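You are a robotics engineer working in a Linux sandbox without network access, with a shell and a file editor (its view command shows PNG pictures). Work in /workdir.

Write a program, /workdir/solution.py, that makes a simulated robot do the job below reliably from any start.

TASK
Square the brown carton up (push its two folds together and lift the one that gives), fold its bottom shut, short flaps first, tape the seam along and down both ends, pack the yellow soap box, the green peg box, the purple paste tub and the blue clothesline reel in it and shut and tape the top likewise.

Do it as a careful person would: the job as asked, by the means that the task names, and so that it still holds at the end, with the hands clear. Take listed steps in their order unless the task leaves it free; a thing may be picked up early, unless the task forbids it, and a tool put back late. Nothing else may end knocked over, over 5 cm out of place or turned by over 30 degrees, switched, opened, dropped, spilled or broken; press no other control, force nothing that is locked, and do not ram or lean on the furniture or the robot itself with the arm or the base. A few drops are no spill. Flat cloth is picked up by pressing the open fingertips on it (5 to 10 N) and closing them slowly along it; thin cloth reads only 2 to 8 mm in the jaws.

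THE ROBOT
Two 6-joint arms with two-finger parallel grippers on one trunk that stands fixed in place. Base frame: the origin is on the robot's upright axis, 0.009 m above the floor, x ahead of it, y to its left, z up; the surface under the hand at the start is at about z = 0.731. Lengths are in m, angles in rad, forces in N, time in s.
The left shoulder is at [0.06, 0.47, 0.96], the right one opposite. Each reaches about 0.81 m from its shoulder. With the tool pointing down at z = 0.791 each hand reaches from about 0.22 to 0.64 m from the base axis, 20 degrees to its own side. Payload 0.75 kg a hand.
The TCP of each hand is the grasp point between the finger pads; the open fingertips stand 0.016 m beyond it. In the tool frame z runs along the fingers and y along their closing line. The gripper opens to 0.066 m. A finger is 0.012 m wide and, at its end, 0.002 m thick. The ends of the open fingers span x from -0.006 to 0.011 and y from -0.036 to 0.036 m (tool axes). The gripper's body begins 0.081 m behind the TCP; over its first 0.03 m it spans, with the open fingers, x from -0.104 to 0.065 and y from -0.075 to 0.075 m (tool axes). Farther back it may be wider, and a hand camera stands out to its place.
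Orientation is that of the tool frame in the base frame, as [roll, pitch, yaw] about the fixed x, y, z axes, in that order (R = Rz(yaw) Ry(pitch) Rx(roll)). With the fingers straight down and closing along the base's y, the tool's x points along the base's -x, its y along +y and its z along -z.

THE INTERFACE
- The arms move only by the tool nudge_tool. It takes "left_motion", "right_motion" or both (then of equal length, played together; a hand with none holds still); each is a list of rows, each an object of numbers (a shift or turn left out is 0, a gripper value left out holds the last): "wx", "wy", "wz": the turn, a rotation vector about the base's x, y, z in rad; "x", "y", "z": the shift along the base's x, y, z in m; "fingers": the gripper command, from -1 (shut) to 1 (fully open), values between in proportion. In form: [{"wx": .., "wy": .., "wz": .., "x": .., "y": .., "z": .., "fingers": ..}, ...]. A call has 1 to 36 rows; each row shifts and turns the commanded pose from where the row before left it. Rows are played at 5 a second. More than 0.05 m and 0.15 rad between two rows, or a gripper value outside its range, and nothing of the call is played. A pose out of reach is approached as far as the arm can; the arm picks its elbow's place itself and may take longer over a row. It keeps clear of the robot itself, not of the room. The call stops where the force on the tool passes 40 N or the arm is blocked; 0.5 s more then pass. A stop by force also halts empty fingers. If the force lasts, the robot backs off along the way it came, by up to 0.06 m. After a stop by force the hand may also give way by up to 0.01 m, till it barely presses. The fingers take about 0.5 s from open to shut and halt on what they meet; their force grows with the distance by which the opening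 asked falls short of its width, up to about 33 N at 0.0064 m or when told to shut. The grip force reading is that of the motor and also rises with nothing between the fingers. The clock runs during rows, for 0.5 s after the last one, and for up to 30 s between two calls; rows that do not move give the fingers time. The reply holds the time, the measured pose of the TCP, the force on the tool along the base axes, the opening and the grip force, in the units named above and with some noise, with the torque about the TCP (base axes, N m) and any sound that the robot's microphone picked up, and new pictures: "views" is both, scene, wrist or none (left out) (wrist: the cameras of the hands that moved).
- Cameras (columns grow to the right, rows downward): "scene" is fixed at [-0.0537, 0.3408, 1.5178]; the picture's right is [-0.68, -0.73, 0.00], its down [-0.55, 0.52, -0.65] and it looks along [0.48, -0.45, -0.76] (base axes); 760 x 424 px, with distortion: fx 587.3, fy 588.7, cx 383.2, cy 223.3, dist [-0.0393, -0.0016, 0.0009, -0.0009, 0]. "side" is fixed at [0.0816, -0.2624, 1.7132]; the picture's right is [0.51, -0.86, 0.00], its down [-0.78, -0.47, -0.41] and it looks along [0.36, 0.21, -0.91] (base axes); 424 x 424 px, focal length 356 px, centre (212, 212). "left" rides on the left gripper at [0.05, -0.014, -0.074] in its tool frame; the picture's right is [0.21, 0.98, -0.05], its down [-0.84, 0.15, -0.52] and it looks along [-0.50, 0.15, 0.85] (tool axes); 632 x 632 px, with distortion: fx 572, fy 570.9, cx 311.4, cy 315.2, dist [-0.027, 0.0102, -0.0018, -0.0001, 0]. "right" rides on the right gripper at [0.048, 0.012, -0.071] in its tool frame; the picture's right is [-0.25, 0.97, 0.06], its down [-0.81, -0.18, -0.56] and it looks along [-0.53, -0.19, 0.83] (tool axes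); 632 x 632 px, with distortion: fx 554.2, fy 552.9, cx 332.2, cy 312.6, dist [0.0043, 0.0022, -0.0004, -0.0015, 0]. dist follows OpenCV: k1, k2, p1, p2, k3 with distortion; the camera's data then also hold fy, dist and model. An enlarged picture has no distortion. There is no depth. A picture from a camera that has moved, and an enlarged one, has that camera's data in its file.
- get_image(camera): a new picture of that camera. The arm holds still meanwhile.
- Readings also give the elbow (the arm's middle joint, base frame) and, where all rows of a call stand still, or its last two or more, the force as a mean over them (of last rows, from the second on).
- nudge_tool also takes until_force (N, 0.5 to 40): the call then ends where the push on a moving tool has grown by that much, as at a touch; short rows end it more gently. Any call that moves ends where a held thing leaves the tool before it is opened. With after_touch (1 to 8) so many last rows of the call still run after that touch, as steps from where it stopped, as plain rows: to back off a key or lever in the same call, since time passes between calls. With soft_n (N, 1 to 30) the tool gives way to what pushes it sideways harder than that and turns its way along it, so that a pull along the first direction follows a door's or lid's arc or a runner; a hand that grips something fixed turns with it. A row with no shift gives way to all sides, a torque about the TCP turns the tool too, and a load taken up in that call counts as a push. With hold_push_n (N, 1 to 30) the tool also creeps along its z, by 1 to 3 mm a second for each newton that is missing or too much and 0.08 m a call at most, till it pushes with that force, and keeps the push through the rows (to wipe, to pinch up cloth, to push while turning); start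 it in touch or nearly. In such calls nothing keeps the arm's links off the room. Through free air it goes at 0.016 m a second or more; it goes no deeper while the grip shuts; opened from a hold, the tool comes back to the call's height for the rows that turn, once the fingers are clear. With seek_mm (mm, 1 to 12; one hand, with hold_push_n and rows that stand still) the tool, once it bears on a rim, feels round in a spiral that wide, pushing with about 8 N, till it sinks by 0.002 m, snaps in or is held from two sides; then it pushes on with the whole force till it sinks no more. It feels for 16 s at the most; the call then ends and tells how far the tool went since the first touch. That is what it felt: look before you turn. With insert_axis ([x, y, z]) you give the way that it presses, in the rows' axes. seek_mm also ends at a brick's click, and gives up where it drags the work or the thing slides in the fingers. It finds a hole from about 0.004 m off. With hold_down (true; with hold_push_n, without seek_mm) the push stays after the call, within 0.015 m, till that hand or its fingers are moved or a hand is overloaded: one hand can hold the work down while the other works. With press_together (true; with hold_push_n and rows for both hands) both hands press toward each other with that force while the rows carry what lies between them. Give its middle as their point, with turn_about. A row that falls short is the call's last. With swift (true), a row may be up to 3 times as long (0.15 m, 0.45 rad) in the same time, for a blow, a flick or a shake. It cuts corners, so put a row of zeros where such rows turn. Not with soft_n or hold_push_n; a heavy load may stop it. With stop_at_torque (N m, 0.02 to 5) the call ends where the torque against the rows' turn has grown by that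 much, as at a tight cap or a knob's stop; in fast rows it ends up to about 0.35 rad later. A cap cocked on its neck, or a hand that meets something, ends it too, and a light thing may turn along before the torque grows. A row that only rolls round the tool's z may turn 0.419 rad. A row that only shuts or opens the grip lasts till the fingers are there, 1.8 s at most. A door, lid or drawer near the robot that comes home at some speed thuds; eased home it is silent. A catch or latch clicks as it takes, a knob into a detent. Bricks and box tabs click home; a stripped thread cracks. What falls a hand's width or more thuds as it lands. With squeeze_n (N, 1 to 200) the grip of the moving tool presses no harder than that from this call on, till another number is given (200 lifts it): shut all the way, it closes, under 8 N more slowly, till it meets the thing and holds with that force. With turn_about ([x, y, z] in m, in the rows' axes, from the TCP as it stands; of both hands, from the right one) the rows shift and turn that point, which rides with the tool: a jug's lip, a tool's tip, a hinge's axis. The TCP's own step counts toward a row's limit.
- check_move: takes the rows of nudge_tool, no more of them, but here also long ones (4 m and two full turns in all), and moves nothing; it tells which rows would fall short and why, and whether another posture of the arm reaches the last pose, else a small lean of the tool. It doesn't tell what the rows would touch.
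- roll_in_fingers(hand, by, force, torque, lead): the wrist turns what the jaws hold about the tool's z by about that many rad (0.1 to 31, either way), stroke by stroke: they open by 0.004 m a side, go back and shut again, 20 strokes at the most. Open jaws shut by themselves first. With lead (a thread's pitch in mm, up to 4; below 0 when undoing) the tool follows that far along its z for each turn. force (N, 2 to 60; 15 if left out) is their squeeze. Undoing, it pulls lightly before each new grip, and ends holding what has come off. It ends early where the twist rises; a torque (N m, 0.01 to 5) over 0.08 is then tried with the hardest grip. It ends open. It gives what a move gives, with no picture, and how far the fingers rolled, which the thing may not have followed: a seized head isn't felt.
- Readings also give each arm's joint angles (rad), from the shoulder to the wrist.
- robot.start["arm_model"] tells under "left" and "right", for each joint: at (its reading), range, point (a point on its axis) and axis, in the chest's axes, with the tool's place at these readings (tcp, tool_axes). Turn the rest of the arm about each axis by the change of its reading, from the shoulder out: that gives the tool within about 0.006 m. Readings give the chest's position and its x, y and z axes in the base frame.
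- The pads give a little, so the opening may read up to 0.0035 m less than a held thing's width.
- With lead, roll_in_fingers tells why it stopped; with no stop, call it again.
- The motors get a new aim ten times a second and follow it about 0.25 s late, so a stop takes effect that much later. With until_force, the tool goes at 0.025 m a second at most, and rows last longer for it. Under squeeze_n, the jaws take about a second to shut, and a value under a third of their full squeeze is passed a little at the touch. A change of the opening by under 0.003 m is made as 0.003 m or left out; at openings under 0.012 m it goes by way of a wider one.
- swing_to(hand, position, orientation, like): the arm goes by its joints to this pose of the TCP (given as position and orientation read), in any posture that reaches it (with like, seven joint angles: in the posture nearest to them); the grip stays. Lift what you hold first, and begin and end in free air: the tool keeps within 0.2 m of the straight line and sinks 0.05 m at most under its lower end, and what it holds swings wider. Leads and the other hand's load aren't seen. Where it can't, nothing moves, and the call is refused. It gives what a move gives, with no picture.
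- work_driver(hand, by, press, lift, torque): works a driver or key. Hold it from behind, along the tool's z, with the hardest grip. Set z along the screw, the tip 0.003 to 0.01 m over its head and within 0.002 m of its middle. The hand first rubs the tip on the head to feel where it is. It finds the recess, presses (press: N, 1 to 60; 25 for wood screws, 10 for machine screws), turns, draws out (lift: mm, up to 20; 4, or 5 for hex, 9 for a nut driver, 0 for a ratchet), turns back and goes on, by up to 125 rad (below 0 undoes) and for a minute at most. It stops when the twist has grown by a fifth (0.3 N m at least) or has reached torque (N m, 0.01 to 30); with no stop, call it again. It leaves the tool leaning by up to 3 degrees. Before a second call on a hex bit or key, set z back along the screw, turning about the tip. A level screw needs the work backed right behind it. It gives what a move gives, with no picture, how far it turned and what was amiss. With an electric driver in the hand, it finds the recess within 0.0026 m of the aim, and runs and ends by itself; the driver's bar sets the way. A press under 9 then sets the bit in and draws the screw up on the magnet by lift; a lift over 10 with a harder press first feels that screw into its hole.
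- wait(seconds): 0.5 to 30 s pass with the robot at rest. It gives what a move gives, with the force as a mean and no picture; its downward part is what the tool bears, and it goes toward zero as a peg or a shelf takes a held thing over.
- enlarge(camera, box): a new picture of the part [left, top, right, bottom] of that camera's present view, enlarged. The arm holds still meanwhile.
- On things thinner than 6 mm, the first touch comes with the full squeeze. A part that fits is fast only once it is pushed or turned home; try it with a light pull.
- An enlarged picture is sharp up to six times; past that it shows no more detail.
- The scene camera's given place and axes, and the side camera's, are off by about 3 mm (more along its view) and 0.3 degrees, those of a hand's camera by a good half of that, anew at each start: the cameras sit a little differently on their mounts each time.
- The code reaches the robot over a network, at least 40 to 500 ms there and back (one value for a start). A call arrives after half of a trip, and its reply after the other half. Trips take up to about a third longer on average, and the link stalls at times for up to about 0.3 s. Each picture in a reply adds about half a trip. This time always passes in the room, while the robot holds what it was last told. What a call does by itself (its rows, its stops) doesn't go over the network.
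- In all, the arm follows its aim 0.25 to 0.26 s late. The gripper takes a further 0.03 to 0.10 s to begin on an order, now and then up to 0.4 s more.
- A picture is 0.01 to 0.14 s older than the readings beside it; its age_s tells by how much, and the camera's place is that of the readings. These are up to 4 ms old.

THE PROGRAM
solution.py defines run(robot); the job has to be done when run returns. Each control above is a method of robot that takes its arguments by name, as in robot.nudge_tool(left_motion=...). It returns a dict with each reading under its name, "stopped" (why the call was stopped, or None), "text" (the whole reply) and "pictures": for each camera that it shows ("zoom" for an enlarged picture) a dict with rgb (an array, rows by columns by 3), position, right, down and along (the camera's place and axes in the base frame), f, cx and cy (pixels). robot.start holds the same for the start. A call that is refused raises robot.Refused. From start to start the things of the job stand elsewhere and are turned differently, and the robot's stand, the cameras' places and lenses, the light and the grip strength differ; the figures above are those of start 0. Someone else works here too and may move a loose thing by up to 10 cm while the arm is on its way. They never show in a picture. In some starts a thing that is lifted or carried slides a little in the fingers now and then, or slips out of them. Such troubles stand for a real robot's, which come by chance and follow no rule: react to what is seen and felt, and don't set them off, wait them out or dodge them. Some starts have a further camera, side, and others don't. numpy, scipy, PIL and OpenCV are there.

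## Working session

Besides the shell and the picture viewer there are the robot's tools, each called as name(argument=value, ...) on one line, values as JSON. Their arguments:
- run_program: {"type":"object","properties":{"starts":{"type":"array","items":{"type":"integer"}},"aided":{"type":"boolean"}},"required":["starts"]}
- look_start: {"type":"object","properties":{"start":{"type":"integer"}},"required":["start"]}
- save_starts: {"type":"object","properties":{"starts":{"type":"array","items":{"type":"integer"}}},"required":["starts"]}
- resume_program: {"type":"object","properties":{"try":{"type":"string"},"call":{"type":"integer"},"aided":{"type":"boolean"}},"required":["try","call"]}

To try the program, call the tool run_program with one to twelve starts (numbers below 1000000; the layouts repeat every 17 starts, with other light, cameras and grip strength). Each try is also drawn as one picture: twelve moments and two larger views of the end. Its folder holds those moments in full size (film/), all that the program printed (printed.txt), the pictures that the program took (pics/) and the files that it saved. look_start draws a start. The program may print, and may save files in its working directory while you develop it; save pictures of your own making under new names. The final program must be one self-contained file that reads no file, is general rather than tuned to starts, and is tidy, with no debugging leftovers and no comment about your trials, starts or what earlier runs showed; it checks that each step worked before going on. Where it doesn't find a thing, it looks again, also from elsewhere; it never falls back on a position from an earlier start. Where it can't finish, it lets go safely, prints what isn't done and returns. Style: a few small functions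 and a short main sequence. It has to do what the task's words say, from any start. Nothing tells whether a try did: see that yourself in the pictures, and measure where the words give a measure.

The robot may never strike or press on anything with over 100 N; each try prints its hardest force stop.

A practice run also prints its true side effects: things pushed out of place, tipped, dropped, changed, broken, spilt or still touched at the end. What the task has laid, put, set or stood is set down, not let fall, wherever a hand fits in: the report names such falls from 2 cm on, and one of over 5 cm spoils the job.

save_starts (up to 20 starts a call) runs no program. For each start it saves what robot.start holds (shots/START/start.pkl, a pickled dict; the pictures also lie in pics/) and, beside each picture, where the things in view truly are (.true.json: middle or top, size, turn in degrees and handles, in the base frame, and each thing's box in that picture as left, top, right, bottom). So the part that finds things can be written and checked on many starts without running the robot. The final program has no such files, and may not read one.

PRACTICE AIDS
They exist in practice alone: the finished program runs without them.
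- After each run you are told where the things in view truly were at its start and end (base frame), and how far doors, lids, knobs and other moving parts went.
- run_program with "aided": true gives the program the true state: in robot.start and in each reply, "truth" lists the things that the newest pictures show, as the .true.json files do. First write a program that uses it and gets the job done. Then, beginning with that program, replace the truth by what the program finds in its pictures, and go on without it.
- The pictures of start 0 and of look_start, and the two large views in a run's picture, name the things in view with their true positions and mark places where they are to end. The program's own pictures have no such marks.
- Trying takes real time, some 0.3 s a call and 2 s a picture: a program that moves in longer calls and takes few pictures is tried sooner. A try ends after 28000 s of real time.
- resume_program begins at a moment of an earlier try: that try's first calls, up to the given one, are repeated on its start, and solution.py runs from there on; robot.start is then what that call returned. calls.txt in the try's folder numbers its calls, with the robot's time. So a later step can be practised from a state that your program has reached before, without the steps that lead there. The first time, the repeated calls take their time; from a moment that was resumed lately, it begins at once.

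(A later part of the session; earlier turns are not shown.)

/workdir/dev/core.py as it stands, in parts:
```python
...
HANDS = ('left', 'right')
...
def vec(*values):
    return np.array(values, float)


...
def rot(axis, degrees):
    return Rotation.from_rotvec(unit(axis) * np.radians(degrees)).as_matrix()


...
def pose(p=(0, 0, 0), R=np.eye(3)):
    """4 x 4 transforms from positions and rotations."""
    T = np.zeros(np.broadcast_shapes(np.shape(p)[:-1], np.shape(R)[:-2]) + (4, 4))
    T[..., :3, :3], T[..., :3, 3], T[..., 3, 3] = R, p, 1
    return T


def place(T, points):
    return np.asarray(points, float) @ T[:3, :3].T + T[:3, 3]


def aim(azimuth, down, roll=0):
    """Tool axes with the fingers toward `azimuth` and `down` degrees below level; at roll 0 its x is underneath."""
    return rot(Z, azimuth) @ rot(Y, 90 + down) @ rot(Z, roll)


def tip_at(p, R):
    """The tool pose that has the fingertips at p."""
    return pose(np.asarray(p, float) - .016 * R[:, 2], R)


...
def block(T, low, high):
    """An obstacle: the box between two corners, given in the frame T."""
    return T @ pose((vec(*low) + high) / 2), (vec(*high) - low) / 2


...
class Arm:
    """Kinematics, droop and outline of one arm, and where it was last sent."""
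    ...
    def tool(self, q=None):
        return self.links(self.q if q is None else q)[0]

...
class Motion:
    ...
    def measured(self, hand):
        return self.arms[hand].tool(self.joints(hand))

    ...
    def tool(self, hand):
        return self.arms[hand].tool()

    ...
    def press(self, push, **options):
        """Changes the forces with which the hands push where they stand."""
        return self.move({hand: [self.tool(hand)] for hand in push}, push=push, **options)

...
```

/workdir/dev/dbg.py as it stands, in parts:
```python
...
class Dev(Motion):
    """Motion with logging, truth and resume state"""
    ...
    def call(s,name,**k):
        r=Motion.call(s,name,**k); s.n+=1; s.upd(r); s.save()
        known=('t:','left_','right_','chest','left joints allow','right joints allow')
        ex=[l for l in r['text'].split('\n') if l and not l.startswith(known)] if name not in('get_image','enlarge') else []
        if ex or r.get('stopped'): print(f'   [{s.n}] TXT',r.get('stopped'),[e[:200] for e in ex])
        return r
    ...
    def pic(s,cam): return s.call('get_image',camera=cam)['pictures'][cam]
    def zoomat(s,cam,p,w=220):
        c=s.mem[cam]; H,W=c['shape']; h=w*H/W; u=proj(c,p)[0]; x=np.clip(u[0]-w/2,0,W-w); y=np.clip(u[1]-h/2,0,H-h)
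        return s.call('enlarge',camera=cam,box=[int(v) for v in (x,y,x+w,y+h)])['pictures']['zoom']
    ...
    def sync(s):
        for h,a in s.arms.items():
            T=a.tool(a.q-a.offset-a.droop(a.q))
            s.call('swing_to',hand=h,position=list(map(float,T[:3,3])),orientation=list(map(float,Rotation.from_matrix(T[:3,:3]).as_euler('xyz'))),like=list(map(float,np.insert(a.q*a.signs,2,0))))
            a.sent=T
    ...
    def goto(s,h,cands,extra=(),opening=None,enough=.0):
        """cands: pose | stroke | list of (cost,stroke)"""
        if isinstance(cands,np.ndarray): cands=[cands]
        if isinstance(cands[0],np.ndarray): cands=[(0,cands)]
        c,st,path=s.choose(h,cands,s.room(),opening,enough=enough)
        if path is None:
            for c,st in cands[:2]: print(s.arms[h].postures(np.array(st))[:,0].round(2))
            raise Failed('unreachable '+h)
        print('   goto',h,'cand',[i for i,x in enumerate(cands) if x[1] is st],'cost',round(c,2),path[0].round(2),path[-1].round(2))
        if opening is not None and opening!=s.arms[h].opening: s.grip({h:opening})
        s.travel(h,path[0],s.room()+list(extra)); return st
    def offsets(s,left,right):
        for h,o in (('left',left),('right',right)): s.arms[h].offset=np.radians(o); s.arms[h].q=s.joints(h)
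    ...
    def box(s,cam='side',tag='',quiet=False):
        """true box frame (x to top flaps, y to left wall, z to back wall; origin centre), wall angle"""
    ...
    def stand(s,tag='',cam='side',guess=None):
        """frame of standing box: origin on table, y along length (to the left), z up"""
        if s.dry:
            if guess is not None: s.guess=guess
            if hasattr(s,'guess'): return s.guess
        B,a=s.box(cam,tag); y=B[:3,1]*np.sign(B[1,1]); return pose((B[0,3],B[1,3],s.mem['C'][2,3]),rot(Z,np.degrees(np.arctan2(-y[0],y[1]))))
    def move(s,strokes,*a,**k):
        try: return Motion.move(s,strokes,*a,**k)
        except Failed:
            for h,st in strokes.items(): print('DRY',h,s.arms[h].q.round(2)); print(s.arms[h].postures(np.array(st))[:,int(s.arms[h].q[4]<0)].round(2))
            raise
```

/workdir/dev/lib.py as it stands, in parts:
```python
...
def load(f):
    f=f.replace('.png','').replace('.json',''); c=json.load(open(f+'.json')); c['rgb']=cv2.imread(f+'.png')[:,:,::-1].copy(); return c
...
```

run_program(starts=[5], aided=true)

```text
start 5: the program ran to its end; ended at 184 s after 132 calls; force stops 0; side effects: none; picture: runs/034_start5/film.png
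truly, at the start (base frame, m): brown carton middle [0.429, -0.085, 0.744], turned -92.0 degrees; yellow soap box middle [0.455, 0.213, 0.772], turned 85.0 degrees; brown carton inside top [0.385, -0.084, 0.831], turned -92.0 degrees; green peg box middle [0.558, 0.206, 0.774], turned -37.0 degrees; purple paste tub middle [0.629, 0.265, 0.774], turned 51.0 degrees; blue clothesline reel middle [0.656, 0.163, 0.774], turned 21.0 degrees; goods board middle [0.553, 0.207, 0.749], turned -85.0 degrees; brown carton left bottom flap middle [0.341, -0.047, 0.751], turned to 0.0 degrees (shut 90.0, open 0.0); brown carton front bottom flap middle [0.336, -0.082, 0.744], turned to 0.0 degrees (shut 90.0, open 0.0); brown carton back bottom flap middle [0.329, -0.252, 0.754], turned to 0.0 degrees (shut 90.0, open 0.0); brown carton left wall middle [0.431, -0.05, 0.751], turned to 2.0 degrees (shut 90.0, open 0.0); brown carton right bottom flap middle [0.332, -0.287, 0.747], turned to -0.0 degrees (shut 90.0, open 0.0); brown carton back wall middle [0.423, -0.255, 0.754], turned to 178.0 degrees (shut 90.0, open 0.0); brown carton left top flap middle [0.52, -0.054, 0.751], turned to 0.0 degrees (shut 90.0, open 0.0); brown carton front top flap middle [0.523, -0.089, 0.744], turned to 0.0 degrees (shut 90.0, open 0.0); brown carton back top flap middle [0.517, -0.259, 0.754], turned to 0.0 degrees (shut 90.0, open 0.0)
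truly, at the end (base frame, m): brown carton middle [0.425, -0.059, 0.744], turned -81.0 degrees; yellow soap box middle [0.455, 0.213, 0.772], turned 85.0 degrees; brown carton inside top [0.381, -0.066, 0.831], turned -81.0 degrees; green peg box middle [0.558, 0.206, 0.774], turned -37.0 degrees; purple paste tub middle [0.629, 0.265, 0.774], turned 51.0 degrees; blue clothesline reel middle [0.656, 0.163, 0.774], turned 21.0 degrees; brown carton back wall middle [0.451, -0.227, 0.754], turned to 178.0 degrees (shut 90.0, open 0.0); brown carton back bottom flap middle [0.358, -0.241, 0.754], turned to 0.4 degrees (shut 90.0, open 0.0); brown carton back top flap middle [0.544, -0.213, 0.754], turned to 0.0 degrees (shut 90.0, open 0.0); brown carton front bottom flap middle [0.332, -0.074, 0.744], turned to 0.0 degrees (shut 90.0, open 0.0); brown carton left wall middle [0.42, -0.024, 0.751], turned to 2.0 degrees (shut 90.0, open 0.0); brown carton front top flap middle [0.518, -0.045, 0.744], turned to 0.0 degrees (shut 90.0, open 0.0); brown carton left bottom flap middle [0.331, -0.038, 0.751], turned to 0.3 degrees (shut 90.0, open 0.0); brown carton left top flap middle [0.509, -0.011, 0.751], turned to 0.0 degrees (shut 90.0, open 0.0); carton leaflet middle [0.736, -0.197, 0.875], turned -89.0 degrees; red tape gun middle [0.462, -0.486, 0.771], turned -10.0 degrees
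truly, parts that move: brown carton left bottom flap turns from 90 (shut) to 0 (open) degrees: 0 at the start, 0 to 0.4 on the way, 0.3 at the end; brown carton front bottom flap turns from 90 (shut) to 0 (open) degrees: 0 at the start, 0 to 0 on the way, 0 at the end; brown carton back bottom flap turns from 90 (shut) to 0 (open) degrees: 0 at the start, 0 to 0.5 on the way, 0.4 at the end; brown carton left wall turns from 90 (shut) to 0 (open) degrees: 2 at the start, 2 to 2 on the way, 2 at the end; brown carton right bottom flap turns from 90 (shut) to 0 (open) degrees: -0 at the start, -0.1 to -0 on the way, -0.1 at the end; brown carton back wall turns from 90 (shut) to 0 (open) degrees: 178 at the start, 178 to 178 on the way, 178 at the end; brown carton left top flap turns from 90 (shut) to 0 (open) degrees: 0 at the start, 0 to 0 on the way, 0 at the end; brown carton front top flap turns from 90 (shut) to 0 (open) degrees: 0 at the start, 0 to 0 on the way, 0 at the end
   goto left cand [0] cost 0.03 [-0.24 -0.18  1.97  0.    1.35 -0.24] [-0.24 -0.18  1.97  0.    1.35 -0.24]
   goto right cand [0] cost 0.03 [ 0.84  0.89  1.   -0.    1.25  0.88] [ 0.84  0.95  1.01 -0.    1.17  0.88]
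vert shut left wall hand [14.  9.  1.] card [15.  7.  0.]
vert shut short flap hand [-18.  -3.  -0.] card [-22.  -5.   0.]
vert shut long flap hand [16.  6.  0.] card [15.  7.  0.]
vert shut back wall hand [-23.  -5.   0.] card [-24.  -6.   0.]
   goto right cand [0] cost 0.03 [ 0.88  0.89  0.99 -0.    1.26  0.81] [ 0.88  0.95  1.01 -0.    1.17  0.81]
vert open left wall hand [15.  7.  0.] card [17.  5.  0.]
vert open short flap hand [-16.  -4.   0.] card [-24.  -5.   0.]
vert open long flap hand [18.  8.  0.] card [17.  8.  0.]
vert open back wall hand [16.  7. -0.] card [17.  6.  0.]
   goto right cand [0] cost 0.11 [ 0.64  0.83  1.36 -2.13 -0.85  1.36] [ 0.64  0.92  1.34 -2.08 -0.81  1.28]
lean45 open left wall hand [-24.  -6.  -1.] card [0. 0. 0.]
lean45 open short flap hand [-25.  -6.  -1.] card [0. 0. 0.]
lean45 open long flap hand [-25.  -6.  -0.] card [-1.  0.  0.]
lean45 open back wall hand [-24.  -6.   0.] card [0. 0. 0.]
   goto right cand [0] cost 0.02 [ 0.64  0.83  1.36 -2.13 -0.85  1.36] [ 0.64  0.91  1.35 -2.07 -0.81  1.28]
lean45 shut left wall hand [-25.  -8.  -1.] card [0. 0. 0.]
lean45 shut short flap hand [-23.  -5.  -1.] card [0. 0. 0.]
lean45 shut long flap hand [-20.  -7.  -0.] card [-11.  -2.   0.]
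lean45 shut back wall hand [-25.  -7.  -1.] card [-2. -2.  0.]
   goto right cand [0] cost 0.15 [ 0.68  0.78  1.41  0.9   0.8  -0.1 ] [ 0.68  0.86  1.4   0.96  0.76 -0.18]
lean50 roll90 left wall hand [-18.  -9.   0.] card [-22.  -8.   0.]
lean50 roll90 short flap hand [18.  9.  0.] card [19.  7.  0.]
lean50 roll90 long flap hand [18.  8. -1.] card [20.  9.  0.]
lean50 roll90 back wall hand [-18.  -9.  -0.] card [-23.  -9.   0.]
```

```bash
cd /workdir && cat > solution.py <<'EOF'
import sys; sys.path.insert(0,'/workdir/dev')
from dbg import *
def run(robot):
    m=Dev(robot); m.offsets([1.1,-.5,.4,-2,.2,-.5],[-.1,-.3,-.1,1.3,-1.1,-.3]); m.sync()
    m.goto('left',pose((.35,.4,1.0),aim(0,90)))
    def frame():
        m.pic('side'); t=m.T['brown carton']; return pose((*t['centre'][:2],.742),rot(Z,t['yaw']+90))
    C=frame(); sg=1; p=(0,-.09,.012)
    for w in (0,.04):
      for ly in (0,25,40,50,60):
        out=[]
        for lx in ((-25,-15,8,15,20,25,35) if ly==0 else (0,10,20,30) if ly<45 else (0,15)):
            R=rot(X,ly)@rot(Y,lx)@aim(90,90,90)
            P=lambda d: C@tip_at(vec(*p)+d+R[:,1]*w/2*np.sign(R[2,1]),R)
            if not out and ly==0: m.goto('right',[P(.04*Z),P(0)],(),w)
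            try:
                m.move(dict(right=[P(.03*Z)])); m.move(dict(right=[P(.002*Z)]),.04); m.press(dict(right=-7*Z))
            except Failed: continue
            a=m.measured('right')[:3,3]; m.move(dict(right=[P(sg*.025*X+.002*Z)]),.03); b=m.measured('right')[:3,3]
            m.move(dict(right=[P(sg*.025*X+.03*Z)]),push=dict(right=0*Z)); C2=frame()
            out.append(f'{lx}:{np.linalg.norm(place(C2,p)-place(C,p))/np.linalg.norm(b-a):.1f}'); C=C2; sg=-1 if C[0,3]>.429 else 1
        print('w',w,'ly',ly,*out)
EOF
dev/d 5
```

```text
   goto left cand [0] cost 0.03 [-0.24 -0.18  1.97  0.    1.35 -0.24] [-0.24 -0.18  1.97  0.    1.35 -0.24]
   goto right cand [0] cost 0.05 [ 0.83  0.48  1.87 -0.61  0.59  1.34] [ 0.83  0.57  1.87 -0.71  0.51  1.46]
DRY right [0.54 1.08 0.89 0.32 1.7  0.53]
[[0.51 1.2  0.64 0.31 1.83 0.55]]
  File "/workdir/dev/dry.py", line 37, in <module>
    runpy.run_path('/workdir/solution.py')['run'](Fake(int(sys.argv[1]),sys.argv[2:] or None))
  File "/workdir/solution.py", line 19, in run
    raise Failed('a pose is out of reach')
core.Failed: a pose is out of reach
```

```bash
cd /workdir && sed -i 's/(-25,-15,8,15,20,25,35)/(-25,-20,-15,-8,8,15,20,25)/; s/(0,10,20,30)/(0,-10,-20,-30)/; s/else (0,15)/else (0,-15)/' solution.py; dev/d 5
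```

```text
   goto left cand [0] cost 0.03 [-0.24 -0.18  1.97  0.    1.35 -0.24] [-0.24 -0.18  1.97  0.    1.35 -0.24]
   goto right cand [0] cost 0.05 [ 0.83  0.48  1.87 -0.61  0.59  1.34] [ 0.83  0.57  1.87 -0.71  0.51  1.46]
   goto right cand [0] cost 0.07 [ 0.86  0.51  1.8  -0.59  0.63  1.34] [ 0.86  0.61  1.8  -0.68  0.55  1.44]
DRY right [ 0.75  0.43  2.11 -2.11  0.11  2.98]
[[ 0.75  0.51  2.1  -2.53  0.16 -2.88]]
DRY right [ 0.75  0.43  2.11 -2.11  0.11  2.98]
[[ 0.44  0.53  1.89  1.11  0.69 -0.41]]
DRY right [ 0.75  0.43  2.11 -2.11  0.11  2.98]
[[ 0.5   0.47  2.03  1.41  0.48 -0.66]]
DRY right [ 0.75  0.43  2.11 -2.11  0.11  2.98]
[[ 0.57  0.44  2.14  2.01  0.34 -1.19]]
DRY right [ 0.75  0.43  2.11 -2.11  0.11  2.98]
[[ 0.65  0.44  2.22  2.83  0.38 -1.92]]
DRY right [ 0.75  0.43  2.11 -2.11  0.11  2.98]
[[ 0.38  0.57  1.95  1.39  0.79 -0.72]]
DRY right [ 0.75  0.43  2.11 -2.11  0.11  2.98]
[[ 0.46  0.49  2.14  1.94  0.6  -1.17]]
DRY right [ 0.75  0.43  2.11 -2.11  0.11  2.98]
[[ 0.32  0.63  1.97  1.57  0.95 -0.94]]
DRY right [ 0.75  0.43  2.11 -2.11  0.11  2.98]
[[ 0.39  0.57  2.17  2.06  0.83 -1.31]]
```

```bash
cd /workdir && sed -i 's/if not out and ly==0: m.goto/m.goto/' solution.py; sed -i "s/        print('   goto'/        if s.dry: print('   goto'/" dev/dbg.py; dev/d 5 | grep -v goto
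```

```text
(no output)
```

run_program(starts=[5], aided=true)

```text
start 5: the program ran to its end; ended at 387 s after 287 calls; force stops 2, the hardest at 45 N; side effects: none; picture: runs/035_start5/film.png
truly, at the start (base frame, m): brown carton middle [0.429, -0.085, 0.744], turned -92.0 degrees; yellow soap box middle [0.455, 0.213, 0.772], turned 85.0 degrees; brown carton inside top [0.385, -0.084, 0.831], turned -92.0 degrees; green peg box middle [0.558, 0.206, 0.774], turned -37.0 degrees; purple paste tub middle [0.629, 0.265, 0.774], turned 51.0 degrees; blue clothesline reel middle [0.656, 0.163, 0.774], turned 21.0 degrees; goods board middle [0.553, 0.207, 0.749], turned -85.0 degrees; brown carton left bottom flap middle [0.341, -0.047, 0.751], turned to 0.0 degrees (shut 90.0, open 0.0); brown carton front bottom flap middle [0.336, -0.082, 0.744], turned to 0.0 degrees (shut 90.0, open 0.0); brown carton back bottom flap middle [0.329, -0.252, 0.754], turned to 0.0 degrees (shut 90.0, open 0.0); brown carton left wall middle [0.431, -0.05, 0.751], turned to 2.0 degrees (shut 90.0, open 0.0); brown carton right bottom flap middle [0.332, -0.287, 0.747], turned to -0.0 degrees (shut 90.0, open 0.0); brown carton back wall middle [0.423, -0.255, 0.754], turned to 178.0 degrees (shut 90.0, open 0.0); brown carton left top flap middle [0.52, -0.054, 0.751], turned to 0.0 degrees (shut 90.0, open 0.0); brown carton front top flap middle [0.523, -0.089, 0.744], turned to 0.0 degrees (shut 90.0, open 0.0); brown carton back top flap middle [0.517, -0.259, 0.754], turned to 0.0 degrees (shut 90.0, open 0.0)
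truly, at the end (base frame, m): brown carton middle [0.425, -0.075, 0.744], turned -101.0 degrees; yellow soap box middle [0.455, 0.213, 0.772], turned 85.0 degrees; brown carton inside top [0.381, -0.066, 0.831], turned -101.0 degrees; green peg box middle [0.558, 0.206, 0.774], turned -37.0 degrees; purple paste tub middle [0.629, 0.265, 0.774], turned 51.0 degrees; blue clothesline reel middle [0.656, 0.163, 0.774], turned 21.0 degrees; brown carton back wall middle [0.392, -0.242, 0.754], turned to 178.0 degrees (shut 90.0, open 0.0); brown carton back top flap middle [0.484, -0.26, 0.754], turned to 0.0 degrees (shut 90.0, open 0.0); brown carton right wall middle [0.385, -0.276, 0.747], turned to 2.0 degrees (shut 90.0, open 0.0); brown carton back bottom flap middle [0.299, -0.223, 0.754], turned to 0.0 degrees (shut 90.0, open 0.0); brown carton left wall middle [0.432, -0.041, 0.751], turned to 2.0 degrees (shut 90.0, open 0.0); brown carton front top flap middle [0.517, -0.093, 0.744], turned to 0.0 degrees (shut 90.0, open 0.0); brown carton right top flap middle [0.473, -0.294, 0.747], turned to 0.0 degrees (shut 90.0, open 0.0); brown carton front bottom flap middle [0.333, -0.057, 0.744], turned to 0.0 degrees (shut 90.0, open 0.0); brown carton right bottom flap middle [0.296, -0.259, 0.747], turned to 0.0 degrees (shut 90.0, open 0.0); brown carton left top flap middle [0.52, -0.058, 0.751], turned to 0.0 degrees (shut 90.0, open 0.0)
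truly, parts that move: brown carton left bottom flap turns from 90 (shut) to 0 (open) degrees: 0 at the start, 0 to 0 on the way, 0 at the end; brown carton front bottom flap turns from 90 (shut) to 0 (open) degrees: 0 at the start, 0 to 0 on the way, 0 at the end; brown carton back bottom flap turns from 90 (shut) to 0 (open) degrees: 0 at the start, 0 to 0 on the way, 0 at the end; brown carton left wall turns from 90 (shut) to 0 (open) degrees: 2 at the start, 2 to 2 on the way, 2 at the end; brown carton right bottom flap turns from 90 (shut) to 0 (open) degrees: -0 at the start, -0 to -0 on the way, 0 at the end; brown carton back wall turns from 90 (shut) to 0 (open) degrees: 178 at the start, 178 to 178 on the way, 178 at the end; brown carton left top flap turns from 90 (shut) to 0 (open) degrees: 0 at the start, 0 to 0 on the way, 0 at the end; brown carton front top flap turns from 90 (shut) to 0 (open) degrees: 0 at the start, 0 to 0 on the way, 0 at the end
e ['stops so far: 2, the hardest at 45 N']
   [241] TXT None ['stops so far: 2, the hardest at 45 N']
   [242] TXT None ['stops so far: 2, the hardest at 45 N']
   [243] TXT None ['stops so far: 2, the hardest at 45 N']
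   [244] TXT None ['stops so far: 2, the hardest at 45 N']
   [246] TXT None ['stops so far: 2, the hardest at 45 N']
   [247] TXT None ['stops so far: 2, the hardest at 45 N']
   [248] TXT None ['stops so far: 2, the hardest at 45 N']
   [249] TXT None ['stops so far: 2, the hardest at 45 N']
   [250] TXT None ['stops so far: 2, the hardest at 45 N']
   [251] TXT None ['stops so far: 2, the hardest at 45 N']
   [253] TXT None ['stops so far: 2, the hardest at 45 N']
   [254] TXT None ['stops so far: 2, the hardest at 45 N']
   [255] TXT None ['stops so far: 2, the hardest at 45 N']
   [256] TXT None ['stops so far: 2, the hardest at 45 N']
   [257] TXT None ['stops so far: 2, the hardest at 45 N']
   [258] TXT None ['stops so far: 2, the hardest at 45 N']
w 0.04 ly 40 0:0.4 -10:0.2 -20:0.9 -30:0.0
   [260] TXT None ['stops so far: 2, the hardest at 45 N']
   [261] TXT None ['stops so far: 2, the hardest at 45 N']
   [262] TXT None ['stops so far: 2, the hardest at 45 N']
   [263] TXT None ['stops so far: 2, the hardest at 45 N']
   [264] TXT None ['stops so far: 2, the hardest at 45 N']
   [265] TXT None ['stops so far: 2, the hardest at 45 N']
   [267] TXT None ['stops so far: 2, the hardest at 45 N']
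   [268] TXT None ['stops so far: 2, the hardest at 45 N']
   [269] TXT None ['stops so far: 2, the hardest at 45 N']
   [270] TXT None ['stops so far: 2, the hardest at 45 N']
   [271] TXT None ['stops so far: 2, the hardest at 45 N']
   [272] TXT None ['stops so far: 2, the hardest at 45 N']
w 0.04 ly 50 0:0.0 -15:0.2
   [274] TXT None ['stops so far: 2, the hardest at 45 N']
   [275] TXT None ['stops so far: 2, the hardest at 45 N']
   [276] TXT None ['stops so far: 2, the hardest at 45 N']
   [277] TXT None ['stops so far: 2, the hardest at 45 N']
   [278] TXT None ['stops so far: 2, the hardest at 45 N']
   [279] TXT None ['stops so far: 2, the hardest at 45 N']
   [281] TXT None ['stops so far: 2, the hardest at 45 N']
   [282] TXT None ['stops so far: 2, the hardest at 45 N']
   [283] TXT None ['stops so far: 2, the hardest at 45 N']
   [284] TXT None ['stops so far: 2, the hardest at 45 N']
   [285] TXT None ['stops so far: 2, the hardest at 45 N']
   [286] TXT None ['stops so far: 2, the hardest at 45 N']
w 0.04 ly 60 0:0.0 -15:0.7
```

```bash
cd /workdir && grep -v 'TXT None' runs/035_start5/printed.txt | cut -c1-300; sed -i "s/known=('t:',/known=('stops so far','t:',/" dev/dbg.py
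```

```text
w 0 ly 0 -25:1.1 -20:1.3 -15:0.9 -8:1.2 8:0.9 15:1.2 20:1.4 25:1.0
w 0 ly 25 0:1.3 -10:1.0 -20:1.1 -30:1.3
w 0 ly 40 0:1.1 -10:1.3 -20:1.3 -30:0.0
w 0 ly 50 0:0.1 -15:1.1
   [135] TXT stopped in row 3 (right hand): the force on the tool passed its limit at 41 N (the readings are from after the stop); the commanded pose is now the measured one ['stops so far: 1, the hardest at 41 N', 'stopped in row 3 (right hand): the force on the tool passed its limit at 41 N (the r
   [142] TXT stopped in row 3 (right hand): the force on the tool passed its limit at 45 N (the readings are from after the stop); the commanded pose is now the measured one ['stops so far: 2, the hardest at 45 N', 'stopped in row 3 (right hand): the force on the tool passed its limit at 45 N (the r
w 0 ly 60 0:0.7 -15:0.3
w 0.04 ly 0 -25:0.9 -20:0.3 -15:0.0 -8:0.0 8:0.0 15:0.0 20:0.0 25:0.0
w 0.04 ly 25 0:0.0 -10:0.4 -20:0.9 -30:1.0
w 0.04 ly 40 0:0.4 -10:0.2 -20:0.9 -30:0.0
w 0.04 ly 50 0:0.0 -15:0.2
w 0.04 ly 60 0:0.0 -15:0.7
```

```bash
cd /workdir && cat > /tmp/a.py <<'EOF'
import sys; sys.path.insert(0,'/workdir/dev')
from dbg import *
A=Arm('right')
for n in list(range(9,22))+list(range(132,175)):
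    d=pickle.load(open(f'/workdir/runs/035_start5/st/{n}.pkl','rb')); A.__dict__.update(d['arms']['right']); r=d['reply']
    q=np.delete(r['right_joint angles'],2)*A.signs+A.offset
    if A.push[2]<0 or 133<n<147: print(n,(place(A.tool(q),.016*Z)*1e3).round(),(place(A.tool(),.016*Z)*1e3).round(),r['right_ft_force'],A.push[2],r['right_grip_width'])
EOF
python3 /tmp/a.py
```

```text
9 [ 428. -174.  761.] [ 426. -175.  756.] [-1.2, -1.3, 17.7] -7.0 0.0
10 [ 445. -166.  761.] [ 451. -176.  756.] [-11.2, -4.6, 20.1] -7.0 0.0
16 [ 451. -166.  761.] [ 446. -170.  756.] [-0.5, 0.1, 13.7] -7.0 0.0
17 [ 430. -172.  761.] [ 421. -170.  756.] [7.7, 3.8, 7.5] -7.0 0.0
134 [ 421. -169.  778.] [ 414. -171.  756.] [-13.3, -8.7, 32.8] 0.0 0.0
135 [ 421. -169.  779.] [ 421. -169.  779.] [-0.2, 0.0, 3.1] 0.0 0.0
136 [ 443. -165.  779.] [ 439. -174.  756.] [-11.9, -1.7, 21.8] 0.0 0.0
137 [ 443. -172.  791.] [ 439. -174.  784.] [3.5, 2.2, -4.3] 0.0 0.0
138 [ 443. -172.  791.] [ 439. -174.  784.] [3.5, 2.2, -4.3] 0.0 0.0
139 [ 433. -163.  806.] [ 428. -166.  794.] [1.1, 1.2, 2.1] 0.0 0.0
140 [ 429. -164.  792.] [ 428. -166.  784.] [-2.7, -0.1, 3.6] 0.0 0.0
141 [ 439. -161.  784.] [ 428. -166.  756.] [-13.5, -9.9, 31.8] 0.0 0.0
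142 [ 440. -161.  784.] [ 440. -161.  784.] [-1.0, -1.4, 5.1] 0.0 0.0
143 [ 429. -163.  787.] [ 403. -164.  756.] [9.7, 0.3, 16.8] 0.0 0.0
144 [ 407. -161.  794.] [ 403. -164.  784.] [3.0, 1.2, -4.5] 0.0 0.0
145 [ 407. -161.  794.] [ 403. -164.  784.] [3.0, 1.2, -4.5] 0.0 0.0
146 [ 407. -161.  794.] [ 403. -164.  784.] [-0.4, -0.1, 0.5] 0.0 0.04
151 [ 429. -144.  763.] [ 429. -148.  756.] [1.2, 1.5, 1.7] -7.0 0.04
152 [ 405. -145.  761.] [ 405. -143.  756.] [5.5, 4.4, 0.3] -7.0 0.04
158 [ 407. -143.  763.] [ 408. -147.  756.] [-0.3, 0.9, 1.8] -7.0 0.04
159 [ 425. -149.  761.] [ 433. -153.  756.] [-5.0, -3.9, 3.9] -7.0 0.04
165 [ 413. -147.  763.] [ 413. -148.  756.] [1.0, 0.1, 1.2] -7.0 0.04
166 [ 432. -153.  761.] [ 438. -154.  756.] [-4.5, -3.9, 1.8] -7.0 0.04
172 [ 412. -146.  762.] [ 414. -148.  756.] [1.8, 2.1, 2.0] -7.0 0.04
173 [ 432. -152.  760.] [ 439. -154.  756.] [-4.1, -3.2, 1.7] -7.0 0.04
```

```bash
cd /workdir
cat > solution.py <<'EOF'
import sys; sys.path.insert(0,'/workdir/dev')
from dbg import *
def run(robot):
    m=Dev(robot,('033',58)); S=m.stand(); I=np.interp
    bx=[block(S,(-.09,-.125,0),(.09,.125,.275))]
    def F(h,a,off=.003,r=.06):
        s=m.arms[h].side; p=vec(0,.12*s,.1835)+rot(X,s*a)@vec(0,s*off,r)
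        return S@tip_at(p,aim(-90*s-(10 if s>0 else 25),I(a,(0,30,90,130),(12,30,55,70)),0))
    for h in HANDS: m.goto(h,[F(h,0,.04)]+[F(h,a) for a in (0,45,90,130)],bx,0)
    m.move({h:[F(h,0)] for h in HANDS},.05); m.box(tag=0)
    for a0 in (0,30,60,100):
        m.move({h:[F(h,a0+a) for a in (10,20,30)] for h in HANDS},.05); m.box(tag=a0+30)
    m.call('wait',seconds=30); m.call('wait',seconds=30)
    m.move({h:[F(h,a) for a in range(120,29,-10)]+[F(h,10,.03,.12)] for h in HANDS},.08); S=m.stand(tag='back')
    def L(h,a,off=.003,r=.06):
        s=m.arms[h].side; p=vec(.085*s,.05,.1875)+rot(Y,-s*a)@vec(s*off,0,r)
        return S@tip_at(p,aim(I(a,(0,20,90),(-150,-150,-110)),I(a,(0,30,90),(12,30,45)),0) if s>0 else aim(25,I(a,(0,30,90),(12,35,55)),0))
    for h in HANDS: m.goto(h,[L(h,0,.04)]+[L(h,a) for a in (0,30,60,90)],bx,0)
    m.move({h:[L(h,0)] for h in HANDS},.05); m.box(tag=0)
    for a0 in (0,30,60):
        m.move({h:[L(h,a0+a) for a in (10,20,30)] for h in HANDS},.05); m.box(tag=a0+30)
    m.zoomat('scene',S[:3,3]+.15*Z,300)
EOF
dev/d 5 033 58
```

```text
   goto left cand [0] cost 0.93 [-1.31  0.27  2.05  2.45  0.64 -2.64] [-1.13  0.86  0.77  0.08  1.17 -0.24]
   goto right cand [0] cost 0.03 [ 0.03  0.78  1.13  1.24  1.83 -1.99] [ 0.45  0.46  1.49  0.38  1.2  -1.65]
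   goto left cand [0] cost 0.2 [-0.59  0.71  1.25 -1.51  1.15  1.91] [-1.05  0.58  1.31 -0.06  0.47  0.08]
   goto right cand [0] cost 0.08 [ 0.37 -0.29  2.74  1.99  0.98 -2.5 ] [ 0.72  0.03  2.06  0.57  0.59 -0.95]
```

resume_program(try="033_start5", call=58, aided=true)

```text
start 5: the program ran to its end; ended at 298 s after 30 calls; force stops 0; side effects: parcel back bottom is still touched; parcel front bottom is still touched; parcel left bottom is still touched; picture: runs/036_start5/film.png
truly, at the start (base frame, m): brown carton middle [0.429, -0.085, 0.744], turned -92.0 degrees; yellow soap box middle [0.455, 0.213, 0.772], turned 85.0 degrees; brown carton inside top [0.385, -0.084, 0.831], turned -92.0 degrees; green peg box middle [0.558, 0.206, 0.774], turned -37.0 degrees; purple paste tub middle [0.629, 0.265, 0.774], turned 51.0 degrees; blue clothesline reel middle [0.656, 0.163, 0.774], turned 21.0 degrees; goods board middle [0.553, 0.207, 0.749], turned -85.0 degrees; brown carton left bottom flap middle [0.341, -0.047, 0.751], turned to 0.0 degrees (shut 90.0, open 0.0); brown carton front bottom flap middle [0.336, -0.082, 0.744], turned to 0.0 degrees (shut 90.0, open 0.0); brown carton back bottom flap middle [0.329, -0.252, 0.754], turned to 0.0 degrees (shut 90.0, open 0.0); brown carton left wall middle [0.431, -0.05, 0.751], turned to 2.0 degrees (shut 90.0, open 0.0); brown carton right bottom flap middle [0.332, -0.287, 0.747], turned to -0.0 degrees (shut 90.0, open 0.0); brown carton back wall middle [0.423, -0.255, 0.754], turned to 178.0 degrees (shut 90.0, open 0.0); brown carton left top flap middle [0.52, -0.054, 0.751], turned to 0.0 degrees (shut 90.0, open 0.0); brown carton front top flap middle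 [0.523, -0.089, 0.744], turned to 0.0 degrees (shut 90.0, open 0.0); brown carton back top flap middle [0.517, -0.259, 0.754], turned to 0.0 degrees (shut 90.0, open 0.0)
truly, at the end (base frame, m): brown carton middle [0.296, -0.187, 0.879], turned 8.0 degrees; yellow soap box middle [0.455, 0.213, 0.772], turned 85.0 degrees; brown carton inside top [0.283, -0.101, 0.924], turned 8.0 degrees; green peg box middle [0.558, 0.206, 0.774], turned -37.0 degrees; purple paste tub middle [0.629, 0.265, 0.774], turned 51.0 degrees; blue clothesline reel middle [0.656, 0.163, 0.774], turned 21.0 degrees; brown carton front bottom flap middle [0.296, -0.188, 0.973], turned to 0.0 degrees (shut 90.0, open 0.0); brown carton left bottom flap middle [0.255, -0.17, 0.969], turned to 0.8 degrees (shut 90.0, open 0.0); brown carton left wall middle [0.255, -0.168, 0.879], turned to 14.0 degrees (shut 90.0, open 0.0); brown carton back bottom flap middle [0.453, -0.12, 0.973], turned to 1.4 degrees (shut 90.0, open 0.0); brown carton back wall middle [0.452, -0.118, 0.879], turned to 166.0 degrees (shut 90.0, open 0.0); brown carton right bottom flap middle [0.494, -0.138, 0.969], turned to -0.5 degrees (shut 90.0, open 0.0); brown carton right wall middle [0.494, -0.137, 0.879], turned to 14.0 degrees (shut 90.0, open 0.0); brown carton left top flap middle [0.255, -0.168, 0.789], turned to -0.0 degrees (shut 90.0, open 0.0); brown carton back top flap middle [0.452, -0.117, 0.785], turned to -0.6 degrees (shut 90.0, open 0.0); brown carton right top flap middle [0.494, -0.137, 0.789], turned to -1.0 degrees (shut 90.0, open 0.0)
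truly, parts that move: brown carton left bottom flap turns from 90 (shut) to 0 (open) degrees: 0 at the start, 0 to 4.4 on the way, 0.8 at the end; brown carton front bottom flap turns from 90 (shut) to 0 (open) degrees: 0 at the start, -1 to 1.2 on the way, 0 at the end; brown carton back bottom flap turns from 90 (shut) to 0 (open) degrees: 0 at the start, -2.7 to 1.5 on the way, 1.4 at the end; brown carton left wall turns from 90 (shut) to 0 (open) degrees: 2 at the start, 2 to 89.3 on the way, 14 at the end; brown carton right bottom flap turns from 90 (shut) to 0 (open) degrees: -0 at the start, -0.5 to 4 on the way, -0.5 at the end; brown carton back wall turns from 90 (shut) to 0 (open) degrees: 178 at the start, 90.7 to 178 on the way, 166 at the end; brown carton left top flap turns from 90 (shut) to 0 (open) degrees: 0 at the start, 0 to 0 on the way, -0 at the end; brown carton front top flap turns from 90 (shut) to 0 (open) degrees: 0 at the start, -0.8 to 1.4 on the way, -0.4 at the end
   59  a 82.2 [ 0.384 -0.151  0.879] x [ 0.  0. -1.] y [-0.7   0.72  0.  ] | l[256 331 143] F[ 2 -3  1] r[ 97  -4 143] F[ 8 -2  1]
   65 0 a 82.1 [ 0.392 -0.145  0.879] x [-0. -0. -1.] y [-0.71  0.7  -0.  ] | l[ -8 124 114] F[1 6 1] r[ -12 -122  104] F[ 5 -5 -3]
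   67 30 a 50.3 [ 0.383 -0.153  0.879] x [-0.  0. -1.] y [-0.96  0.28  0.  ] B: f-1 b-1 l4 r4 T: b0 l-0 r-0 | l[ 45  82 107] F[4 5 1] r[-45 -84  98] F[ 1 -6 -2]
   69 60 a 36.1 [ 0.383 -0.155  0.879] x [-0.    0.01 -1.  ] y [-1.    0.04  0.  ] | l[51 49 88] F[6 3 1] r[-46 -54  81] F[ 0 -6  2]
   71 90 a 28.9 [ 0.381 -0.156  0.879] x [-0.    0.01 -1.  ] y [-1.  0.  0.] | l[44 42 62] F[5 4 0] r[-40 -49  53] F[ 1 -6  3]
   73 130 a 25.8 [ 0.382 -0.149  0.878] x [-0.    0.02 -1.  ] y [-1.    0.01  0.  ] B: f-1 b-1 l2 r1 T: b2 l-0 r-1 | l[41 41 53] F[ 8  3 14] r[-39 -50  47] F[-8 15 29]
   77 back a 56.1 [ 0.386 -0.159  0.879] x [ 0. -0. -1.] y [-1.    0.05 -0.  ] | l[ 95  95 173] F[-5 -2  0] r[-80 -92 170] F[-1  6  0]
   81 0 a 56.1 [ 0.386 -0.158  0.879] x [-0.  0. -1.] y [-1.    0.04  0.  ] | l[ 87  49 118] F[6 2 0] r[-88  51 110] F[-1  4 -0]
   83 30 a 40.0 [ 0.381 -0.158  0.879] x [-0.  0. -1.] y [-1. -0.  0.] | l[ 59  40 112] F[6 1 2] r[-57  45 103] F[-2 -0 -3]
   85 60 a 21.6 [ 0.374 -0.155  0.879] x [-0.    0.01 -1.  ] y [-1.   -0.08  0.  ] | l[36 32 91] F[8 1 0] r[-35  40  86] F[-3  4 -1]
   87 90 a 14.0 [ 0.374 -0.152  0.879] x [-0.    0.01 -1.  ] y [-0.99 -0.15 -0.  ] | l[24 34 64] F[11  0  0] r[-25  41  53] F[-4  5  0]
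```

```bash
cd /workdir && cat > solution.py <<'EOF'
import sys; sys.path.insert(0,'/workdir/dev')
from dbg import *
def run(robot):
    m=Dev(robot,('033',58)); S=m.stand(); I=np.interp
    bx=[block(S,(-.09,-.125,0),(.09,.125,.275))]
    def F(h,a,off=.003,r=.062):
        s=m.arms[h].side; p=vec(0,.12*s,.1835)+rot(X,s*a)@vec(0,s*off,r); R=aim(-90*s,I(a,(0,30,90,130),(28,48,60,70)),-90*s)
        return S@tip_at(p+R[:,1]*np.sign(R[2,1])*.03,R)
    for h in HANDS: m.goto(h,[F(h,0,.04)]+[F(h,a) for a in (0,30,60)],bx,.06)
    m.move({h:[F(h,0)] for h in HANDS},.05); m.box(tag=0)
    for a in (5,10,20,30,45,60):
        m.move({h:[F(h,a)] for h in HANDS},.04); m.box(tag=a)
    m.pic('left')
EOF
dev/d 5 033 58
```

```text
   goto left cand [0] cost 0.2 [-1.35  0.24  1.75 -1.83 -0.55 -0.01] [-1.17  0.75  0.78 -2.85 -1.05  1.07]
[[ 0.16  1.    0.43  1.06   nan -0.21]
 [ 0.21  0.89  0.64  1.01  2.13 -0.28]
 [ 0.34  0.63  0.96  0.67  1.87 -0.39]
 [ 0.42  0.55  1.13  0.58  1.72 -0.4 ]]
  File "/workdir/dev/dry.py", line 37, in <module>
    runpy.run_path('/workdir/solution.py')['run'](Fake(int(sys.argv[1]),sys.argv[2:] or None))
  File "/workdir/solution.py", line 9, in run
    for h in HANDS: m.goto(h,[F(h,0,.04)]+[F(h,a) for a in (0,30,60)],bx,.06)
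  File "/workdir/dev/dbg.py", line 70, in goto
    raise Failed('unreachable '+h)
core.Failed: unreachable right
```

```bash
cd /workdir && sed -i 's/R=aim(-90\*s,I/R=aim(-90*s-(0 if s>0 else 12),I/' solution.py; dev/d 5 033 58
```

```text
   goto left cand [0] cost 0.2 [-1.35  0.24  1.75 -1.83 -0.55 -0.01] [-1.17  0.75  0.78 -2.85 -1.05  1.07]
   goto right cand [0] cost 0.4 [ 0.12  0.83  0.75  1.02  2.   -0.26] [ 0.4   0.47  1.26  0.61  1.56 -0.27]
```

resume_program(try="033_start5", call=58, aided=true)

```text
start 5: the program ran to its end; ended at 210 s after 21 calls; force stops 0; side effects: parcel left bottom is still touched; parcel right bottom is still touched; picture: runs/037_start5/film.png
truly, at the start (base frame, m): brown carton middle [0.429, -0.085, 0.744], turned -92.0 degrees; yellow soap box middle [0.455, 0.213, 0.772], turned 85.0 degrees; brown carton inside top [0.385, -0.084, 0.831], turned -92.0 degrees; green peg box middle [0.558, 0.206, 0.774], turned -37.0 degrees; purple paste tub middle [0.629, 0.265, 0.774], turned 51.0 degrees; blue clothesline reel middle [0.656, 0.163, 0.774], turned 21.0 degrees; goods board middle [0.553, 0.207, 0.749], turned -85.0 degrees; brown carton left bottom flap middle [0.341, -0.047, 0.751], turned to 0.0 degrees (shut 90.0, open 0.0); brown carton front bottom flap middle [0.336, -0.082, 0.744], turned to 0.0 degrees (shut 90.0, open 0.0); brown carton back bottom flap middle [0.329, -0.252, 0.754], turned to 0.0 degrees (shut 90.0, open 0.0); brown carton left wall middle [0.431, -0.05, 0.751], turned to 2.0 degrees (shut 90.0, open 0.0); brown carton right bottom flap middle [0.332, -0.287, 0.747], turned to -0.0 degrees (shut 90.0, open 0.0); brown carton back wall middle [0.423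, -0.255, 0.754], turned to 178.0 degrees (shut 90.0, open 0.0); brown carton left top flap middle [0.52, -0.054, 0.751], turned to 0.0 degrees (shut 90.0, open 0.0); brown carton front top flap middle [0.523, -0.089, 0.744], turned to 0.0 degrees (shut 90.0, open 0.0); brown carton back top flap middle [0.517, -0.259, 0.754], turned to 0.0 degrees (shut 90.0, open 0.0)
truly, at the end (base frame, m): brown carton middle [0.315, -0.207, 0.879], turned -44.0 degrees; yellow soap box middle [0.455, 0.213, 0.772], turned 85.0 degrees; brown carton inside top [0.375, -0.145, 0.923], turned -44.0 degrees; green peg box middle [0.558, 0.206, 0.774], turned -37.0 degrees; purple paste tub middle [0.629, 0.265, 0.774], turned 51.0 degrees; blue clothesline reel middle [0.656, 0.163, 0.774], turned 21.0 degrees; brown carton right bottom flap middle [0.452, -0.214, 0.956], turned to 45.1 degrees (shut 90.0, open 0.0); brown carton left bottom flap middle [0.315, -0.095, 0.954], turned to 48.6 degrees (shut 90.0, open 0.0); brown carton front bottom flap middle [0.311, -0.211, 0.972], turned to -6.6 degrees (shut 90.0, open 0.0); brown carton back bottom flap middle [0.454, -0.097, 0.972], turned to -5.6 degrees (shut 90.0, open 0.0); brown carton right wall middle [0.471, -0.238, 0.879], turned to 81.7 degrees (shut 90.0, open 0.0); brown carton left wall middle [0.295, -0.069, 0.879], turned to 81.7 degrees (shut 90.0, open 0.0); brown carton back wall middle [0.451, -0.1, 0.879], turned to 98.3 degrees (shut 90.0, open 0.0); brown carton right top flap middle [0.47, -0.239, 0.789], turned to -0.0 degrees (shut 90.0, open 0.0); brown carton left top flap middle [0.295, -0.069, 0.789], turned to -0.0 degrees (shut 90.0, open 0.0); brown carton back top flap middle [0.451, -0.1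, 0.785], turned to 0.3 degrees (shut 90.0, open 0.0)
truly, parts that move: brown carton left bottom flap turns from 90 (shut) to 0 (open) degrees: 0 at the start, 0 to 48.6 on the way, 48.6 at the end; brown carton front bottom flap turns from 90 (shut) to 0 (open) degrees: 0 at the start, -6.6 to 0 on the way, -6.6 at the end; brown carton back bottom flap turns from 90 (shut) to 0 (open) degrees: 0 at the start, -5.6 to 1 on the way, -5.6 at the end; brown carton left wall turns from 90 (shut) to 0 (open) degrees: 2 at the start, 2 to 82.2 on the way, 81.7 at the end; brown carton right bottom flap turns from 90 (shut) to 0 (open) degrees: -0 at the start, -0 to 45.1 on the way, 45.1 at the end; brown carton back wall turns from 90 (shut) to 0 (open) degrees: 178 at the start, 97.8 to 178 on the way, 98.3 at the end; brown carton left top flap turns from 90 (shut) to 0 (open) degrees: 0 at the start, 0 to 0 on the way, -0 at the end; brown carton front top flap turns from 90 (shut) to 0 (open) degrees: 0 at the start, 0 to 0 on the way, 0 at the end
   59  a 82.2 [ 0.384 -0.151  0.879] x [ 0.  0. -1.] y [-0.7   0.72  0.  ] | l[256 331 143] F[ 2 -3  1] r[ 97  -4 143] F[ 8 -2  1]
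   66 0 a 82.2 [ 0.384 -0.152  0.879] x [ 0.  0. -1.] y [-0.7   0.71  0.  ] | l[ -0 109 141] F[ 2  6 -1] r[   3 -110  132] F[ 7 -6  0]
   68 5 a 82.1 [ 0.384 -0.152  0.879] x [ 0.  0. -1.] y [-0.71  0.71  0.  ] B: f0 b1 l4 r3 T: b0 l-0 r-0 | l[  1 104 141] F[ 3  7 -1] r[   2 -105  132] F[ 7 -7 -0]
   70 10 a 82.0 [ 0.384 -0.153  0.879] x [ 0.  0. -1.] y [-0.71  0.71  0.  ] B: f0 b1 l8 r6 T: b0 l-0 r-0 | l[ -0  98 139] F[ 2  9 -1] r[   2 -102  131] F[ 5 -7  0]
   72 20 a 81.5 [ 0.384 -0.154  0.879] x [ 0.  0. -1.] y [-0.72  0.7   0.  ] B: f-0 b1 l15 r11 T: b0 l-0 r-0 | l[ -0  86 137] F[ 2 10  0] r[  2 -94 127] F[ 7 -8  1]
   74 30 a 81.3 [ 0.383 -0.154  0.879] x [ 0.  0. -1.] y [-0.72  0.69 -0.  ] B: f-1 b-0 l23 r15 T: b0 l-0 r-0 | l[ -3  75 130] F[ 3 11  0] r[  2 -87 121] F[  6 -10   2]
   76 45 a 81.3 [ 0.384 -0.154  0.879] x [ 0.  0. -1.] y [-0.72  0.69  0.  ] B: f-4 b-3 l37 r30 T: b0 l-0 r-0 | l[ -5  60 123] F[ 3 13  1] r[  3 -74 114] F[  4 -10   4]
   78 60 a 81.6 [ 0.383 -0.154  0.879] x [ 0.  0. -1.] y [-0.72  0.69  0.  ] B: f-7 b-6 l49 r45 T: b0 l-0 r-0 | l[ -6  49 113] F[ 4 14  3] r[  5 -63 104] F[ 5 -8  7]
```

```bash
cd /workdir
cat > solution.py <<'EOF'
import sys; sys.path.insert(0,'/workdir/dev')
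from dbg import *
def run(robot):
    m=Dev(robot,('037',78)); S=m.stand(); I=np.interp
    bx=[block(S,(-.09,-.125,0),(.09,.125,.275))]
    def F(h,a,off=.003,r=.06):
        s=m.arms[h].side; p=vec(0,.12*s,.1835)+rot(X,s*a)@vec(0,s*off,r)
        return S@tip_at(p,aim(-90*s-(10 if s>0 else 15),I(a,(0,30,90,130),(35,40,55,70)),0))
    m.move({h:[m.tool(h)@pose(-.01*Z),pose(S[:3,1]*m.arms[h].side*.035)@m.tool(h)] for h in HANDS})
    for h in HANDS: m.goto(h,[F(h,a) for a in (10,45,90,130)],bx,0)
    m.box(tag='again')
    for a0 in (30,60,100):
        m.move({h:[F(h,a0+a) for a in (10,20,30)] for h in HANDS},.05); m.box(tag=a0+30)
    m.call('wait',seconds=30); m.call('wait',seconds=30)
    m.move({h:[F(h,a) for a in range(120,29,-10)]+[F(h,10,.03,.10)] for h in HANDS},.08); S=m.stand(tag='back')
    def L(h,a,off=.003,r=.066):
        s=m.arms[h].side; p=vec(.085*s,.05,.1875)+rot(Y,-s*a)@vec(s*off,0,r)
        R=aim(I(a,(0,30,90),(-160,-160,-130)),I(a,(0,30,90),(28,45,55)),-90) if s>0 else aim(10,I(a,(0,30,90),(28,45,60)),90)
        return S@tip_at(p+R[:,1]*np.sign(R[2,1])*.02,R)
    for h in HANDS: m.goto(h,[L(h,0,.04)]+[L(h,a) for a in (0,30,60,90)],bx,.04)
    m.move({h:[L(h,0)] for h in HANDS},.05); m.box(tag=0)
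    for a0 in (0,30,60):
        if a0==30: m.move({h:[L(h,30,r=.05)] for h in HANDS},.05)
        m.move({h:[L(h,a0+a,r=.066 if a0==0 else .045) for a in (10,20,30)] for h in HANDS},.05); m.box(tag=a0+30)
    m.zoomat('scene',S[:3,3]+.15*Z,300)
EOF
dev/d 5 037 78
```

```text
   goto left cand [0] cost 0.63 [-1.24  0.35  1.59  0.77  0.41 -0.95] [-1.15  0.88  0.73  0.09  1.19 -0.28]
   goto right cand [0] cost 0.08 [ 0.19  0.66  1.06  0.86  1.8  -1.94] [ 0.45  0.51  1.41  0.36  1.3  -1.83]
   goto left cand [0] cost 2.13 [-0.63  0.77  0.87 -1.08  1.3  -0.07] [-1.01  0.78  0.82 -0.27  0.98 -1.09]
   goto right cand [0] cost 0.51 [ 0.67 -0.57  2.59  1.37  0.32  0.04] [0.82 0.07 1.94 0.18 0.63 1.24]
```

```bash
cd /workdir && python3 - <<'EOF'
s=open('solution.py').read()
s=s.replace("np.sign(R[2,1])*.02,R)","np.sign(R[2,1])*(.02 if a<=60 else 0),R)")
s=s.replace("        if a0==30: m.move({h:[L(h,30,r=.05)] for h in HANDS},.05)\n","")
s=s.replace("r=.066 if a0==0 else .045) for a in (10,20,30)] for h in HANDS},.05)","r=I(a0+a,(50,80),(.066,.055))) for a in (10,20,30)] for h in HANDS},.05,grip=dict(left=0,right=0) if a0==60 else None)")
open('solution.py','w').write(s)
EOF
dev/d 5 037 78 | tail -2
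```

```text
   goto left cand [0] cost 2.13 [-0.63  0.77  0.87 -1.08  1.3  -0.07] [-1.    0.71  0.99 -0.3   0.89 -1.04]
   goto right cand [0] cost 0.51 [ 0.67 -0.57  2.59  1.37  0.32  0.04] [0.81 0.03 2.02 0.2  0.59 1.21]
```

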